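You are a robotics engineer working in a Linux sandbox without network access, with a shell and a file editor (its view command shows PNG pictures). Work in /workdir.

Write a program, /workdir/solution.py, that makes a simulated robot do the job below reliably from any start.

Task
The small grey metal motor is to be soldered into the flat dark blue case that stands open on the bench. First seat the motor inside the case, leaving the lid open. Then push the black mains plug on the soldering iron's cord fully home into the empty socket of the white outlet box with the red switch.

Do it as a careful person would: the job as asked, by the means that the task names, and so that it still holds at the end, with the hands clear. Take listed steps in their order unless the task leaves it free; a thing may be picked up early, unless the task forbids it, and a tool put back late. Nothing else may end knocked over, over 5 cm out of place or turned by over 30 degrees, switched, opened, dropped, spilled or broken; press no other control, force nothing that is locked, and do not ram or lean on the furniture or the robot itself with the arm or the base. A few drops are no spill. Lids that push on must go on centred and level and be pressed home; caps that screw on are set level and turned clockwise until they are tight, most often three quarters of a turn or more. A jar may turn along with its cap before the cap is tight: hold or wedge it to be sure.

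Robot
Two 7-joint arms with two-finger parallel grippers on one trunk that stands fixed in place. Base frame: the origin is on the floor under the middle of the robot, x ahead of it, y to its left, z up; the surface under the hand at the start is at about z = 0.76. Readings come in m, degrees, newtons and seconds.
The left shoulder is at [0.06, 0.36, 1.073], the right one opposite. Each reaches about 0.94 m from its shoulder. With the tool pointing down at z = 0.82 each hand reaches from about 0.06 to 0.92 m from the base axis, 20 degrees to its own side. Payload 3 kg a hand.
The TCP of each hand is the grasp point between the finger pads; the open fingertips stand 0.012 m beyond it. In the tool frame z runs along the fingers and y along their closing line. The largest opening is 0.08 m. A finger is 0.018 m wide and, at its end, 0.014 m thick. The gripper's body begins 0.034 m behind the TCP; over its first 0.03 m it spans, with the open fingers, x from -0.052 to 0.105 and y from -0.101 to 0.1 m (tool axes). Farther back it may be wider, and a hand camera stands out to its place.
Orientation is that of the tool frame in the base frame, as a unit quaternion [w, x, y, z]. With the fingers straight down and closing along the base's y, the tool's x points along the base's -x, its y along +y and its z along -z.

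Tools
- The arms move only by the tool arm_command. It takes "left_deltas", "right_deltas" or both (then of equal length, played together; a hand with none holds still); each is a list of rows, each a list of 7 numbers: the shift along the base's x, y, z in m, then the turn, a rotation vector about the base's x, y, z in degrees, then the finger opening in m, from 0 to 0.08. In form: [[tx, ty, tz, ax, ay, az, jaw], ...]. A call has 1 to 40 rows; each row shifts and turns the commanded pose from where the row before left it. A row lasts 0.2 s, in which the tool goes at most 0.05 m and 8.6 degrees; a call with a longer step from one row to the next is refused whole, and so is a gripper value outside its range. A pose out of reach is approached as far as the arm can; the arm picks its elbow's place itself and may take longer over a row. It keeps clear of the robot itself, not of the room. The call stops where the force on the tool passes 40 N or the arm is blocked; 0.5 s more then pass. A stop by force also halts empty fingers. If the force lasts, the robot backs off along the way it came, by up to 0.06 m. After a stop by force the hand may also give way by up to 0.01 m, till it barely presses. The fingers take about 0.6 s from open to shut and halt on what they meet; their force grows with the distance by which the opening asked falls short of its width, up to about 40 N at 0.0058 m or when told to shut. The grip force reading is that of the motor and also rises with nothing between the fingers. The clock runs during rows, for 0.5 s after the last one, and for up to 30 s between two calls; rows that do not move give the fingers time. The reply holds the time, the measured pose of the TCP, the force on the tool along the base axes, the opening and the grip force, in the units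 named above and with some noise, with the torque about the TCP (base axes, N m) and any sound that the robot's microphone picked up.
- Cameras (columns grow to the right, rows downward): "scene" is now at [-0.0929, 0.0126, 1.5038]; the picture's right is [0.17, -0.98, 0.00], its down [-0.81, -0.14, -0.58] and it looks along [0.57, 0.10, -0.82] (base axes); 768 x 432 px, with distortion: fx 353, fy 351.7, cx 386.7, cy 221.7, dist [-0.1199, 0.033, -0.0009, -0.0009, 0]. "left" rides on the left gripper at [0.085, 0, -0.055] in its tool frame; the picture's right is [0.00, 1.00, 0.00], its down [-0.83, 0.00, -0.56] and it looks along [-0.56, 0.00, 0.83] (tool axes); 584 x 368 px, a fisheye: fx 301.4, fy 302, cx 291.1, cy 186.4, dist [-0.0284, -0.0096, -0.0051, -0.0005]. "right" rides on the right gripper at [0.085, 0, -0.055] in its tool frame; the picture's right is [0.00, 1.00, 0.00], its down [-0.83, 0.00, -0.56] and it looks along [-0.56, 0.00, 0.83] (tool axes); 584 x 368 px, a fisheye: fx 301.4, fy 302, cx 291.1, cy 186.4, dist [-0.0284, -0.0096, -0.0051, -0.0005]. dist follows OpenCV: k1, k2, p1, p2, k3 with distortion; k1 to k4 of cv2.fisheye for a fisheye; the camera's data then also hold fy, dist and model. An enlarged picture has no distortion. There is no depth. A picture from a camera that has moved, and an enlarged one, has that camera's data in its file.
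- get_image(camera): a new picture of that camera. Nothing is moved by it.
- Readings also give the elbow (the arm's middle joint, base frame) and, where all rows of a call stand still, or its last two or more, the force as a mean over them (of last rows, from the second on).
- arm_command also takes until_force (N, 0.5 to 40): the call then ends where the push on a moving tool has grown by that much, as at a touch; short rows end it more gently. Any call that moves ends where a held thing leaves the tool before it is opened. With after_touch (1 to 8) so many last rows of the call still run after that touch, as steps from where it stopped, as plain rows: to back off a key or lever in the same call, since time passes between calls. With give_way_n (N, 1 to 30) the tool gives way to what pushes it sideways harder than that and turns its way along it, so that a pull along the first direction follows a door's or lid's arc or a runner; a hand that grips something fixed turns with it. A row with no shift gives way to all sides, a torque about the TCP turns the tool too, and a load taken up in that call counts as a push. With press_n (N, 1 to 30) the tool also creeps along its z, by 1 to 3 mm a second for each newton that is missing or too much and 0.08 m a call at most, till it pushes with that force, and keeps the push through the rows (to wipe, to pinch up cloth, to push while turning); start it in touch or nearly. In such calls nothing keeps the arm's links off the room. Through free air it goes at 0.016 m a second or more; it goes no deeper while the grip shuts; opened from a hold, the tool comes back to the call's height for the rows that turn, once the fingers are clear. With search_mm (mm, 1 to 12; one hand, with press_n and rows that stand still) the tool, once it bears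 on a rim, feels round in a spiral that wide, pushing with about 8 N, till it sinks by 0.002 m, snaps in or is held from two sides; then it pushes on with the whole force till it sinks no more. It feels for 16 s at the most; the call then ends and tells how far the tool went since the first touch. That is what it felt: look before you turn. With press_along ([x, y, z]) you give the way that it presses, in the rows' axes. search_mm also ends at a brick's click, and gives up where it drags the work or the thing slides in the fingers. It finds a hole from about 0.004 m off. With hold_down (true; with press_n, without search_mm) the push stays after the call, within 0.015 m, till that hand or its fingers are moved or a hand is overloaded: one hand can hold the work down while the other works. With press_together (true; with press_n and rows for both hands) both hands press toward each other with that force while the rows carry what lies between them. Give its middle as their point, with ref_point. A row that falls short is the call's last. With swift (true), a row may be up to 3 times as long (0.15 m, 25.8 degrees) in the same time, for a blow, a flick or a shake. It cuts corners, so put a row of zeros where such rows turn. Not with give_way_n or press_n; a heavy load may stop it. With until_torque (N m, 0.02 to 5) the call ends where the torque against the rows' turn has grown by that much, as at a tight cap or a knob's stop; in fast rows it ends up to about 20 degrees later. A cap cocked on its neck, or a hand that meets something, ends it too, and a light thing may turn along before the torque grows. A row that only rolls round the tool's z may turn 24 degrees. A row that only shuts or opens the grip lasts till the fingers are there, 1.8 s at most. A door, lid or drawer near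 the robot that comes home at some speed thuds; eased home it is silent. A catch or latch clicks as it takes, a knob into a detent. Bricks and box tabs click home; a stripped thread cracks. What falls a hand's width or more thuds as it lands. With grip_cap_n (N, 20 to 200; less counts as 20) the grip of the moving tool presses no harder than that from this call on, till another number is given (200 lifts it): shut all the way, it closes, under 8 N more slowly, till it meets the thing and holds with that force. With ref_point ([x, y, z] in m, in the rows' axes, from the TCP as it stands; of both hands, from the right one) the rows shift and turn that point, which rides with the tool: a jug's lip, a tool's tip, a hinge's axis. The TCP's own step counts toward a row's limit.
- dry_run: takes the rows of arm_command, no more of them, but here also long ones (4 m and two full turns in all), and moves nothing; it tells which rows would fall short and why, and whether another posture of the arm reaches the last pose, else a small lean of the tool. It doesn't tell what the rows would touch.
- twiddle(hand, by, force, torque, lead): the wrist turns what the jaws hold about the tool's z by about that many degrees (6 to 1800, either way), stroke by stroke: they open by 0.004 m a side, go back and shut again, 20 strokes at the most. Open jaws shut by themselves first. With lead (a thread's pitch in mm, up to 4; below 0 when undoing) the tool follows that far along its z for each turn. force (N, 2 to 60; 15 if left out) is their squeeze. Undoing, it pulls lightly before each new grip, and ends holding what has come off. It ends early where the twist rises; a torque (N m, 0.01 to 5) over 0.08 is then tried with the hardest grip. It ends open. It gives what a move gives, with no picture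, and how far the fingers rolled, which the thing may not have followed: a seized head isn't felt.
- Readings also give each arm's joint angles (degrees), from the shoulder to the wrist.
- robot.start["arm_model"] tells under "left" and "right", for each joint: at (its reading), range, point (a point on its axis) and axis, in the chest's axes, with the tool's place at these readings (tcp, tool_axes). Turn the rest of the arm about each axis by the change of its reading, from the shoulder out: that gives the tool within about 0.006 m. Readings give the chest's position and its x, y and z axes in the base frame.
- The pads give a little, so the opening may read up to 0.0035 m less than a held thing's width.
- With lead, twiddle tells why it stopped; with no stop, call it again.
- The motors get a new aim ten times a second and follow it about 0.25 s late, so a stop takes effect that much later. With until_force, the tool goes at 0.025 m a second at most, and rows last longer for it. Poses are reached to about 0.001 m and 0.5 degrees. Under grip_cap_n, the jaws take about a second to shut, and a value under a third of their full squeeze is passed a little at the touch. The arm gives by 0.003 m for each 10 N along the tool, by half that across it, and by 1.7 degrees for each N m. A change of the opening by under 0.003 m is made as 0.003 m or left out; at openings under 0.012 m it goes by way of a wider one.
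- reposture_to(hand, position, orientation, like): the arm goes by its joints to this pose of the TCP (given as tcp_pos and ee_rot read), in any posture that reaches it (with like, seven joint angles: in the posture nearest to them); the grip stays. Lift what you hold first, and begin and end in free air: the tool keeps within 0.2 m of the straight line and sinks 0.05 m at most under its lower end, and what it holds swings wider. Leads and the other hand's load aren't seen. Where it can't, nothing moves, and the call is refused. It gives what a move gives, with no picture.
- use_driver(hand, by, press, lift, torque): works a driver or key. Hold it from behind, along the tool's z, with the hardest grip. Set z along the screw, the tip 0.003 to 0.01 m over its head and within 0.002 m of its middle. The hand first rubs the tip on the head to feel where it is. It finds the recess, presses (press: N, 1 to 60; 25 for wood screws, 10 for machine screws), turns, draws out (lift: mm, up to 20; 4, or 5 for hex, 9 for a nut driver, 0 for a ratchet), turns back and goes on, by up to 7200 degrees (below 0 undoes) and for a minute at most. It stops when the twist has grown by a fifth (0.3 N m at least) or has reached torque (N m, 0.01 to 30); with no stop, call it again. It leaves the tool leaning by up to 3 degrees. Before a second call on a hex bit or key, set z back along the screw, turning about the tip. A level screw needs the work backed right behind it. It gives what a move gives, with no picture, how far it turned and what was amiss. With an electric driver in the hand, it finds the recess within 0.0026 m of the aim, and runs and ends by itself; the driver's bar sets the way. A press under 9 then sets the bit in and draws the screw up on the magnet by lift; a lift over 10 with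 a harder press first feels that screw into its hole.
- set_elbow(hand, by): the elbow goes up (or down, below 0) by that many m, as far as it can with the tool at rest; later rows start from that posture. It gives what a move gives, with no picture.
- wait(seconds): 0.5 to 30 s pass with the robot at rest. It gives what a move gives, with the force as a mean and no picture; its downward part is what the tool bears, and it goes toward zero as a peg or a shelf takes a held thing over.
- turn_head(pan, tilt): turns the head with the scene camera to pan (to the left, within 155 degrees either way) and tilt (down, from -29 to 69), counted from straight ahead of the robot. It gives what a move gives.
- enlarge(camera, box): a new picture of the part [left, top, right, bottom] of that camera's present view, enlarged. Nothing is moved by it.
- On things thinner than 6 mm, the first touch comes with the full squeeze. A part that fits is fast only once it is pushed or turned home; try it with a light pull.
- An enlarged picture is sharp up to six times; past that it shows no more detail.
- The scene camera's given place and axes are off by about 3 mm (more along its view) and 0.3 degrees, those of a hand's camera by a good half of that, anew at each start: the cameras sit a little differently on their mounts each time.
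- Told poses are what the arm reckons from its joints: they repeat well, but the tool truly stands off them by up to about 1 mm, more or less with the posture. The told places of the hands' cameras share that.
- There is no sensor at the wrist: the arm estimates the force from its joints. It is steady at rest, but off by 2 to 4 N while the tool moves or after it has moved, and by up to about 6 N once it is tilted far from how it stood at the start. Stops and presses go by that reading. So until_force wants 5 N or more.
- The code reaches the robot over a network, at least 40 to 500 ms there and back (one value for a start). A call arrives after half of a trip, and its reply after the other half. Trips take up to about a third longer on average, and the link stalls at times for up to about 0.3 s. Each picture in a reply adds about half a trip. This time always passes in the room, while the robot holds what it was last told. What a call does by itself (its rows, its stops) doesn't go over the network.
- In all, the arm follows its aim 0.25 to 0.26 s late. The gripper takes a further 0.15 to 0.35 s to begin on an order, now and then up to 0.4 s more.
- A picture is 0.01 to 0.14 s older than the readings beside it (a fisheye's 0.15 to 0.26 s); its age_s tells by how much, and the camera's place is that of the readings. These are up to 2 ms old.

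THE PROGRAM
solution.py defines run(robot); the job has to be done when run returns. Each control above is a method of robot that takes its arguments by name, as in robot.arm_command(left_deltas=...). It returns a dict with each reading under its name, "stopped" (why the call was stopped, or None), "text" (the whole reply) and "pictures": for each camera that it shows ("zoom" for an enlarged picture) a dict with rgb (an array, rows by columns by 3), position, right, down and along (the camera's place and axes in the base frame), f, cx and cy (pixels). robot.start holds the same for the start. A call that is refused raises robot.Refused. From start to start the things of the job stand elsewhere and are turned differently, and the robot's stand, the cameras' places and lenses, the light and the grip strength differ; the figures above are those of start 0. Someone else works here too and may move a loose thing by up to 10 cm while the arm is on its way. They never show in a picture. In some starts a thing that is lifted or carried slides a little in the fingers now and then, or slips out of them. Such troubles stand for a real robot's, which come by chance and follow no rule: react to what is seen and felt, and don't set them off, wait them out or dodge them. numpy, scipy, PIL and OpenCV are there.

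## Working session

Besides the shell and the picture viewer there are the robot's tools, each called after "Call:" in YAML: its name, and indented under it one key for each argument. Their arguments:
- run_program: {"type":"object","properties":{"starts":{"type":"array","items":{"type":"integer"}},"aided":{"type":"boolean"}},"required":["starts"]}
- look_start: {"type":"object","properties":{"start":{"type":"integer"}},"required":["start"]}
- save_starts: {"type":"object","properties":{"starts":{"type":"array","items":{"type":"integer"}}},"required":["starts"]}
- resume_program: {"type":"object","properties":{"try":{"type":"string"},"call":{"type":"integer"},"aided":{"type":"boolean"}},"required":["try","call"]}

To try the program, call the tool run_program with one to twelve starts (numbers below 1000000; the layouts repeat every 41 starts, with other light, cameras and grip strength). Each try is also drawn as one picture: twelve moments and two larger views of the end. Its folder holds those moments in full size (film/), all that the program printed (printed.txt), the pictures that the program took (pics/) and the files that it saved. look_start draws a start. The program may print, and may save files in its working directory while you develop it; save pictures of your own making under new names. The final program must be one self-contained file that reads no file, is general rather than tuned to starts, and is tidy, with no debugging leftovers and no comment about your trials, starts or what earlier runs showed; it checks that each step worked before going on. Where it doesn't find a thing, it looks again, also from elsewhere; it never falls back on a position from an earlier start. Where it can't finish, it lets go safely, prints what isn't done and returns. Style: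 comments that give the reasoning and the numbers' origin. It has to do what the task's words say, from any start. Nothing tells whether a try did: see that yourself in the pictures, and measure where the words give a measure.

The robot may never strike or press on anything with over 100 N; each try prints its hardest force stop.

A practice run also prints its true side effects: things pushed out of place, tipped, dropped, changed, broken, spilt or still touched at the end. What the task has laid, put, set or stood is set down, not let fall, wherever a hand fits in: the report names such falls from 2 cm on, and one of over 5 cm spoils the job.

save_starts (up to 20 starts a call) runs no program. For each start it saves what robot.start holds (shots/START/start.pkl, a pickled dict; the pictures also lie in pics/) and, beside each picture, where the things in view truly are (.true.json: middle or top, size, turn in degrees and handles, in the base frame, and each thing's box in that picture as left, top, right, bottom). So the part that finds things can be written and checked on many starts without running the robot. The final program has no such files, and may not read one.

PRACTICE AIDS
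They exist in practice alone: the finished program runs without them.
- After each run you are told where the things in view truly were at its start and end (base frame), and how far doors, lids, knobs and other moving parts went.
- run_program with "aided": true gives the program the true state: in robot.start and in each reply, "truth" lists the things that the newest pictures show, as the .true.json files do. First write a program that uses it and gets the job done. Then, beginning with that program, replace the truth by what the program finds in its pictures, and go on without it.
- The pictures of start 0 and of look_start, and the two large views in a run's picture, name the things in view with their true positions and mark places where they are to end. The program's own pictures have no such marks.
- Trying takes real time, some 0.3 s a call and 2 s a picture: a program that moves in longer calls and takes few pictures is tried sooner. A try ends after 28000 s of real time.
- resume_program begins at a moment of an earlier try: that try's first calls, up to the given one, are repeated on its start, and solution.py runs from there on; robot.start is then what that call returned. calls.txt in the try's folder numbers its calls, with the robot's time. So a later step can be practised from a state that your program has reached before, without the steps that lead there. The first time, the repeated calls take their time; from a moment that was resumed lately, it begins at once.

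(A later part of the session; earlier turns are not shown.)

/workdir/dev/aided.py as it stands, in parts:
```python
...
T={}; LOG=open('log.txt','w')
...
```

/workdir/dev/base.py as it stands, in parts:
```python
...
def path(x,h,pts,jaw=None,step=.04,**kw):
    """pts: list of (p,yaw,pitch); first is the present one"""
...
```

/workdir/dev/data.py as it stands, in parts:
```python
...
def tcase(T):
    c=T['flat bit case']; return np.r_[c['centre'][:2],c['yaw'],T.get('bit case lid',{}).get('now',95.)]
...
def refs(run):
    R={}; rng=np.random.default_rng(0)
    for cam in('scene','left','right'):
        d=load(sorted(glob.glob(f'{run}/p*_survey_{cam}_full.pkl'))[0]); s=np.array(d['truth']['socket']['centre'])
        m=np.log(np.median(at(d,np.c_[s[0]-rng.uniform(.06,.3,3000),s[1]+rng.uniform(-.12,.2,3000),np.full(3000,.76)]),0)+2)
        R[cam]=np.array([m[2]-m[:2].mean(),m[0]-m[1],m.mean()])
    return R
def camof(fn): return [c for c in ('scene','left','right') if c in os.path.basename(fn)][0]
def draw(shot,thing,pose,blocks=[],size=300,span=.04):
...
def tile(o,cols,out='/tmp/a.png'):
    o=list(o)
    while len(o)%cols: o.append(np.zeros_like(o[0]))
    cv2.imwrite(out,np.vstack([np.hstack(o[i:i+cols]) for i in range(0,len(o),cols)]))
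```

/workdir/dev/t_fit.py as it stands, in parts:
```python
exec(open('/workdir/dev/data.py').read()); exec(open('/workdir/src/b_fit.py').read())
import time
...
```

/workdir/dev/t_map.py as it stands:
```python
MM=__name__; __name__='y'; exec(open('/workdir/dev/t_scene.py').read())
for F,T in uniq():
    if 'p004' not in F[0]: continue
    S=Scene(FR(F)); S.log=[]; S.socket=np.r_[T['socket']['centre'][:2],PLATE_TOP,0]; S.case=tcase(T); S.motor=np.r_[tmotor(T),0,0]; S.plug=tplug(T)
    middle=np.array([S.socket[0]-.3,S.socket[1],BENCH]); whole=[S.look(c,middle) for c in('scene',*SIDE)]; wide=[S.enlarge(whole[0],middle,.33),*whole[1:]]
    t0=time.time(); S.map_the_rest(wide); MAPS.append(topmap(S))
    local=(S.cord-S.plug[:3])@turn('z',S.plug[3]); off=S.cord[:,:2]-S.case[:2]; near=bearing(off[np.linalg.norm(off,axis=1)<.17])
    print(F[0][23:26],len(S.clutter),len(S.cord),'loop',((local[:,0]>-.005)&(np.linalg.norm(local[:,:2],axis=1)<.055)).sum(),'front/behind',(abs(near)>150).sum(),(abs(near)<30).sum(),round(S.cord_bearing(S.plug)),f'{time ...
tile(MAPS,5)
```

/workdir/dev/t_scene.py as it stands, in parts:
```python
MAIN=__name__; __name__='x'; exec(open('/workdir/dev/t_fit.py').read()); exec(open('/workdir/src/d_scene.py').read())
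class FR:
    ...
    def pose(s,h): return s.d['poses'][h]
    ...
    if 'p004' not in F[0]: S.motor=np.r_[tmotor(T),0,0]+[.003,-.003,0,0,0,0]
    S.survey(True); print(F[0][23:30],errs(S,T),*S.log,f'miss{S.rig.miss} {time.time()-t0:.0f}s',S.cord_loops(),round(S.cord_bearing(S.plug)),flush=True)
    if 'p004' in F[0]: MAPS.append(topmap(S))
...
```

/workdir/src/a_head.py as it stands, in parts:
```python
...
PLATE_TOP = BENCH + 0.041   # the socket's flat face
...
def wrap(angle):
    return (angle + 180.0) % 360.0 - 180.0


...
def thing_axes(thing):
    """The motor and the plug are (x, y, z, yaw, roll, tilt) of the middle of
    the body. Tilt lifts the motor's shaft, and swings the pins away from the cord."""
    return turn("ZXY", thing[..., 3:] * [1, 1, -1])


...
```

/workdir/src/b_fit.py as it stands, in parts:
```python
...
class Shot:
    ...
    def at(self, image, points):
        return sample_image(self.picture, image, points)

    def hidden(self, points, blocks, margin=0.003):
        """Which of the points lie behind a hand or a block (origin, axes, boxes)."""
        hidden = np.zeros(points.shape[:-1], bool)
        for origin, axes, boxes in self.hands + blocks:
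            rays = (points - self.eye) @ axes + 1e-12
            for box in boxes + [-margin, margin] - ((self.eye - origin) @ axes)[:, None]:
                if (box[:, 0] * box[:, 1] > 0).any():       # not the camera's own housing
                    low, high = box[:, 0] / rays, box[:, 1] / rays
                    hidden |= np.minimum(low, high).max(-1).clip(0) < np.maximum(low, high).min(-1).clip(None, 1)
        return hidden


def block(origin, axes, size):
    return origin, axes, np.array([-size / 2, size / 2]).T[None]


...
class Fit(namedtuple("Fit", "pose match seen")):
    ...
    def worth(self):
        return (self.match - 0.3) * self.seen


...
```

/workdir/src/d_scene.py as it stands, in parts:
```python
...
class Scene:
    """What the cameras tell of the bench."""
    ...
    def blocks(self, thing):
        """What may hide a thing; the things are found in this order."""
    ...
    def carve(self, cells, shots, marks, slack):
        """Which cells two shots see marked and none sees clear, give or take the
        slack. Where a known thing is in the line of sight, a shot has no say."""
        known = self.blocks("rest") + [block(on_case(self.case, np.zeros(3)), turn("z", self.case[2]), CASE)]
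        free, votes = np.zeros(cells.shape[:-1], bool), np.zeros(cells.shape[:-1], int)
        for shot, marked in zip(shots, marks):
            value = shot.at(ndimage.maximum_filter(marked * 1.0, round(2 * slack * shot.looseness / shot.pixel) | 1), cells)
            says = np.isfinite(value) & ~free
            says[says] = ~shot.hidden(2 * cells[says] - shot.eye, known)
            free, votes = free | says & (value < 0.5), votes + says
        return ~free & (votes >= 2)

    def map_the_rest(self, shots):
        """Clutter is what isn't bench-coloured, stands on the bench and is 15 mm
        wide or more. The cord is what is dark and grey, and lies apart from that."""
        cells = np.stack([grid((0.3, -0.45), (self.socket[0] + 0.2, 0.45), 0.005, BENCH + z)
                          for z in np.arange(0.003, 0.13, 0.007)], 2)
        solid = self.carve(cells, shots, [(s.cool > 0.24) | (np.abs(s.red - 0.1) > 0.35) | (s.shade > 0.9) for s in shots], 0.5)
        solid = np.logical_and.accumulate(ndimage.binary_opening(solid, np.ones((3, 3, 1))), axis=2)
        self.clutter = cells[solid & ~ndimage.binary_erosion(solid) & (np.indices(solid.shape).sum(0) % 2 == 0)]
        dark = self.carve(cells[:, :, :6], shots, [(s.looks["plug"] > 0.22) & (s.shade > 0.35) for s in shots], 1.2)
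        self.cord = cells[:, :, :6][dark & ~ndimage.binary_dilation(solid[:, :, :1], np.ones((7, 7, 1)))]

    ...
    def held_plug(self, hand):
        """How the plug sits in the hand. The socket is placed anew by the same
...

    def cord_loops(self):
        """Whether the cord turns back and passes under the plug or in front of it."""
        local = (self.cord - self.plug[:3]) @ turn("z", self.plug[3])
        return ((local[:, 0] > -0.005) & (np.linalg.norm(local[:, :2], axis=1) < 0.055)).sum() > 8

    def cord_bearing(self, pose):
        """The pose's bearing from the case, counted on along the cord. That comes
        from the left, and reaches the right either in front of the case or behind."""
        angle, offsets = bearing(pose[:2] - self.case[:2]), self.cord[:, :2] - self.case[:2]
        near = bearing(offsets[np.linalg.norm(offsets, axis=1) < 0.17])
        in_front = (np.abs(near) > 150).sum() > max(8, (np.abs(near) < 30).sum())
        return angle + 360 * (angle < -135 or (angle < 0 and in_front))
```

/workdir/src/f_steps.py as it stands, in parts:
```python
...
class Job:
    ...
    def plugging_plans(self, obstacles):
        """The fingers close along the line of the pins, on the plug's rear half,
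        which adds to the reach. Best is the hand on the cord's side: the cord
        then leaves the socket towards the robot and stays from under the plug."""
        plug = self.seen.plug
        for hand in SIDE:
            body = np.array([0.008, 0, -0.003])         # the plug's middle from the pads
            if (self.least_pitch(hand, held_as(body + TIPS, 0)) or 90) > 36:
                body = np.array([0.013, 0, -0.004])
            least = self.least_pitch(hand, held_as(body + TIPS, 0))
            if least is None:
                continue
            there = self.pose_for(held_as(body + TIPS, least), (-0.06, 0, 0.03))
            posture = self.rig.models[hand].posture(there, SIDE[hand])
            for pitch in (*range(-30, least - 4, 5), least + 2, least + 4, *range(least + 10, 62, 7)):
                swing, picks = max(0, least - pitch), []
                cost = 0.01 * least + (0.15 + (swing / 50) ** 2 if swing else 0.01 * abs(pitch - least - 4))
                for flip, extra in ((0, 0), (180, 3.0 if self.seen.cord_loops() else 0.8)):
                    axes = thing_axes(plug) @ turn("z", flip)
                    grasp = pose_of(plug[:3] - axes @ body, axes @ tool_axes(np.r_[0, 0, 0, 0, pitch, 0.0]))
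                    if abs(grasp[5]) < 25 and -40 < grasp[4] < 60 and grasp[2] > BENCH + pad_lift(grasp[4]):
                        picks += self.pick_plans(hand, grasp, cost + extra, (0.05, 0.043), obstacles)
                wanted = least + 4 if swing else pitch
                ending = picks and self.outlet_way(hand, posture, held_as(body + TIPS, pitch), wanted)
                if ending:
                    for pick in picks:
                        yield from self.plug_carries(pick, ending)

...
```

View /tmp/a.png

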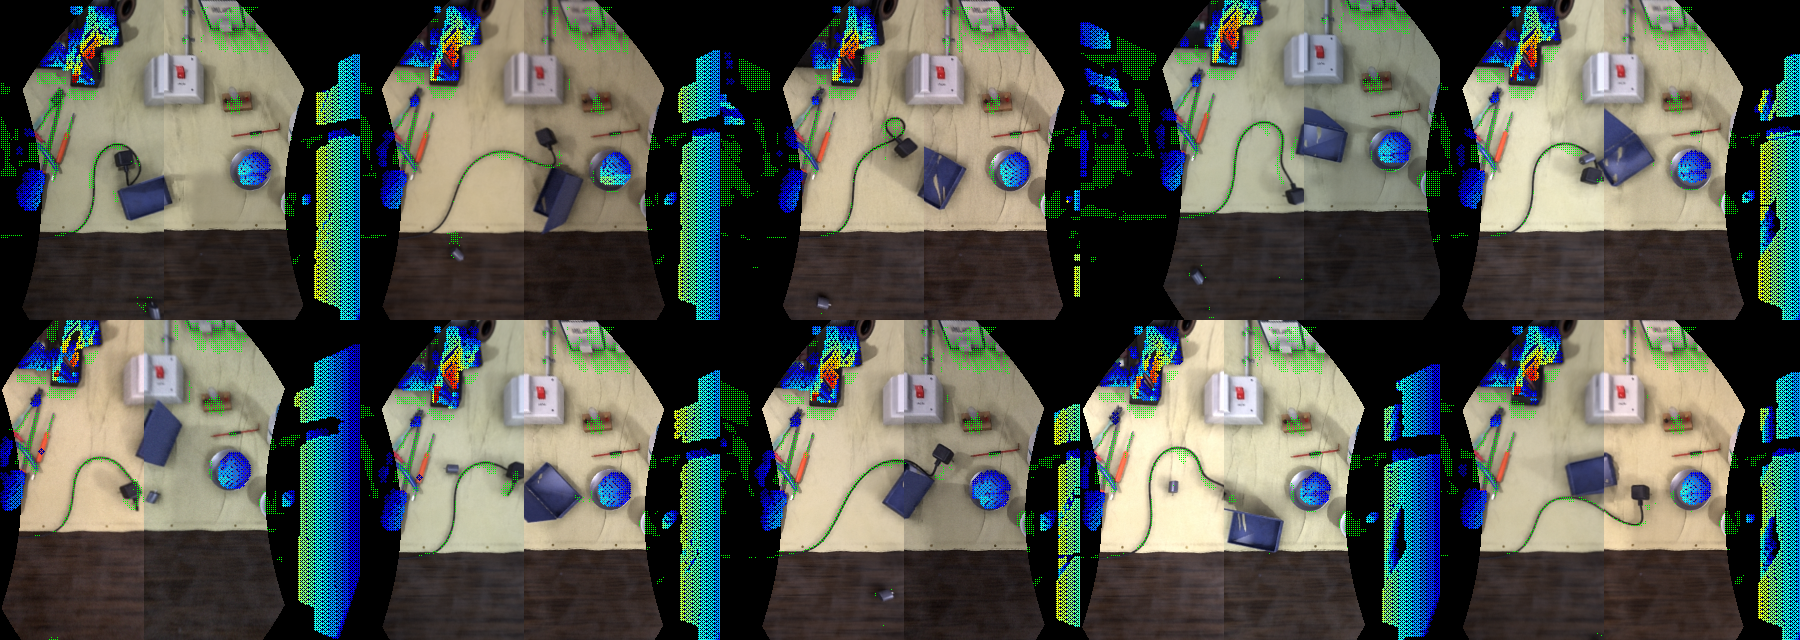

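```bash
cd /workdir && python3 - <<'E'
def rep(a,b):
    global s
    assert a in s,a
    s=s.replace(a,b)
p='/workdir/src/d_scene.py'; s=open(p).read()
a=s.index("        free, votes = np.zeros(cells"); b=s.index("    def map_the_rest")
s=s[:a]+'''        values = np.array([shot.at(ndimage.maximum_filter(marked * 1.0, round(2 * slack * shot.looseness / shot.pixel) | 1), cells)
                           for shot, marked in zip(shots, marks)])
        taken = (values > 0.5).sum(0) >= 2
        values = np.where([shot.hidden(2 * cells[taken] - shot.eye, known) for shot in shots], np.nan, values[:, taken])
        taken[taken] = ((values > 0.5).sum(0) >= 2) & ~(values <= 0.5).any(0)
        return taken

'''+s[b:]
rep("np.abs(s.red - 0.1) > 0.35","np.abs(s.red - 0.1) > 0.27")
a=s.index("    def cord_loops"); b=s.index("    def cord_bearing")
s=s[:a]+s[b:]
open(p,'w').write(s)
p='/workdir/src/f_steps.py'; s=open(p).read()
rep("(180, 3.0 if self.seen.cord_loops() else 0.8)","(180, 2.2)")
open(p,'w').write(s)
p='/workdir/src/b_fit.py'; s=open(p).read()
a=s.index("        hidden = np.zeros(points.shape"); b=s.index("def block(")
s=s[:a]+'''        flat = points.reshape(-1, 3)
        hidden = np.zeros(len(flat), bool)
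        for origin, axes, boxes in self.hands + blocks:
            boxes = boxes + [-margin, margin] - ((self.eye - origin) @ axes)[:, None]
            boxes = boxes[(boxes.prod(2) > 0).any(1)]       # not the camera's own housing
            scales = 1 / (axes.T @ (flat - self.eye).T + 1e-12)
            for part in np.array_split(boxes, 1 + len(boxes) * len(flat) // 100000):
                low, high = part[..., :1] * scales, part[..., 1:] * scales
                enter, leave = np.minimum(low, high).max(1), np.maximum(low, high).min(1)
                hidden |= (enter.clip(0) < leave.clip(None, 1)).any(0)
        return hidden.reshape(points.shape[:-1])


'''+s[b:]
open(p,'w').write(s)
p='/workdir/dev/t_scene.py'; s=open(p).read(); rep("S.cord_loops(),",""); open(p,'w').write(s)
E
python3 dev/t_map.py
cat > dev/t_held.py <<'E'
MM=__name__; __name__='y'; exec(open('/workdir/dev/t_scene.py').read())
class FH(FR):
    def call(s,c,**kw):
        s.k+=1; return {'pictures':{'zoom':s.F[[1,4,2][s.k-1]]}}
O=[]
_fit=fit
def fit(*a,**k):
    f=_fit(*a,**k); ALL.append((f,a[3])); return f
for fn in sorted(glob.glob('/workdir/runs/017*/p*_held_*_full.pkl')):
    n=int(os.path.basename(fn)[1:4]); r=os.path.dirname(fn); F=[glob.glob(f'{r}/p{n+k:03d}_*.pkl')[0] for k in range(5)]
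    R=FH(F); R.k=0; R.d=R.F[4]; T=R.d['truth']; hand=camof(fn); S=Scene(R); S.log=[]; ALL=[]
    S.tints={c:(v[1],v[0]-v[1]/2) for c,v in refs(r).items()}
    S.socket=np.r_[T['socket']['centre'][:2],PLATE_TOP,0]+[.002,-.002,0,0]; S.case=tcase(T)
    t0=time.time(); h=S.held_plug(hand); f,shots=max(ALL,key=lambda a:a[0].worth()); t=T['soldering iron plug']; pose=R.pose(hand)
    ax=thing_axes(f.pose); e=f.pose[:3]-ax[:,2]*.0095-t['centre']; es=S.socket[:3]-np.r_[T['socket']['centre'][:2],PLATE_TOP]
    print(fn[23:30],hand[0],'plug err',e*1e3,'socket err',es*1e3,f'{S.socket[3]:.1f}','rel',(e-es)*1e3,f'tilt {pose[4]-h.pitch:.1f} true {t["tilt"]} yaw {wrap(2*f.pose[3])/2:.1f} roll {f.pose[4]:.1f} match {f.match:.2f} {f.seen:.2f} {time.time()-t0:.0f}s')
    O+=[draw(s,'plug',f.pose,S.blocks('plug'),230,.04) for s in shots]
tile(O,8)
E
python3 dev/t_held.py
```

```text
1/p 5463 3252 loop 95 front/behind 0 29 37 9.7s
12/ 5032 2720 loop 0 front/behind 0 30 7 8.8s
15/ 2376 4170 loop 1 front/behind 0 0 57 4.4s
17/ 2547 5769 loop 0 front/behind 0 0 145 4.7s
21/ 5223 2699 loop 0 front/behind 0 0 110 9.4s
23/ 6285 2545 loop 24 front/behind 49 3 144 11.2s
4/p 5399 2565 loop 56 front/behind 0 0 69 9.5s
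6/p 4467 3882 loop 0 front/behind 0 26 -53 7.8s
8/p 5891 2673 loop 24 front/behind 1 0 44 9.9s
9/p 5049 2787 loop 0 front/behind 19 0 250 8.7s
1/p047_ l plug err [-0.2  1.6 -2.8] socket err [ 0.4  1.5 -0.8] -0.1 rel [-0.7  0.  -2. ] tilt 50.7 true 51 yaw 0.6 roll -0.4 match 0.75 0.26 1s
1/p052_ l plug err [-0.7  1.8 -3. ] socket err [ 0.2  1.7 -1. ] -0.1 rel [-0.9  0.1 -2. ] tilt 23.9 true 24 yaw 0.1 roll 0.3 match 0.76 0.19 1s
1/p057_ l plug err [-0.3  1.4 -3. ] socket err [ 0.6  1.5 -0.8] -0.1 rel [-0.9 -0.1 -2.2] tilt 17.5 true 18 yaw 0.2 roll 0.4 match 0.89 0.17 1s
1/p062_ l plug err [ 0.1  1.1 -2.3] socket err [ 0.5  1.5 -0.9] -0.1 rel [-0.4 -0.4 -1.4] tilt 5.4 true 5 yaw -0.2 roll 0.1 match 0.93 0.15 1s
15/p034 r plug err [-0.4 -1.5  0.8] socket err [-0.3 -1.9 -1.7] -0.1 rel [-0.   0.4  2.5] tilt 32.3 true 30 yaw -0.7 roll 0.2 match 0.80 0.20 1s
15/p039 r plug err [-0.5 -1.7 -2.6] socket err [-0.2 -2.  -2.1] -0.0 rel [-0.3  0.3 -0.5] tilt 6.9 true 6 yaw -0.3 roll -0.1 match 0.89 0.17 1s
17/p047 r plug err [ 0.4 -1.7 -1. ] socket err [ 0.4 -1.6  0.6] -0.0 rel [ 0.  -0.  -1.6] tilt -2.1 true 1 yaw -0.6 roll 0.5 match 0.87 0.20 1s
21/p034 l plug err [ 0.5  0.1 -0.1] socket err [ 2. -2.  0.] 0.0 rel [-1.5  2.1 -0.1] tilt 1.7 true 1 yaw 0.6 roll 0.6 match 0.81 0.23 1s
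23/p034 l plug err [ 0.6  0.1 -4.8] socket err [ 0.9 -0.3 -2.5] -0.1 rel [-0.3  0.5 -2.3] tilt -0.9 true 1 yaw 0.0 roll 0.4 match 0.86 0.22 1s
4/p112_ l plug err [-1.   1.5 -3.6] socket err [-0.3  1.3 -1.5] 0.1 rel [-0.7  0.2 -2.1] tilt 0.1 true 1 yaw -0.3 roll -0.9 match 0.92 0.17 1s
6/p034_ r plug err [ 1.   0.8 -2.5] socket err [ 0.7  0.6 -1. ] -0.2 rel [ 0.3  0.2 -1.5] tilt 53.1 true 53 yaw -0.9 roll 0.3 match 0.67 0.26 1s
6/p039_ r plug err [-0.1  0.5 -1.9] socket err [ 0.4  0.6 -1.2] -0.1 rel [-0.5 -0.1 -0.6] tilt 28.4 true 29 yaw -0.1 roll -0.1 match 0.79 0.20 1s
8/p034_ l plug err [0.1 3.  2.3] socket err [0.9 2.9 4.6] -0.2 rel [-0.9  0.1 -2.3] tilt -1.5 true 1 yaw 0.8 roll -0.3 match 0.92 0.17 1s
9/p034_ l plug err [-0.1  0.7 -0.1] socket err [ 0.3 -0.4  1.5] -0.1 rel [-0.3  1.1 -1.5] tilt 0.4 true 0 yaw 0.0 roll -0.4 match 0.86 0.18 1s
```

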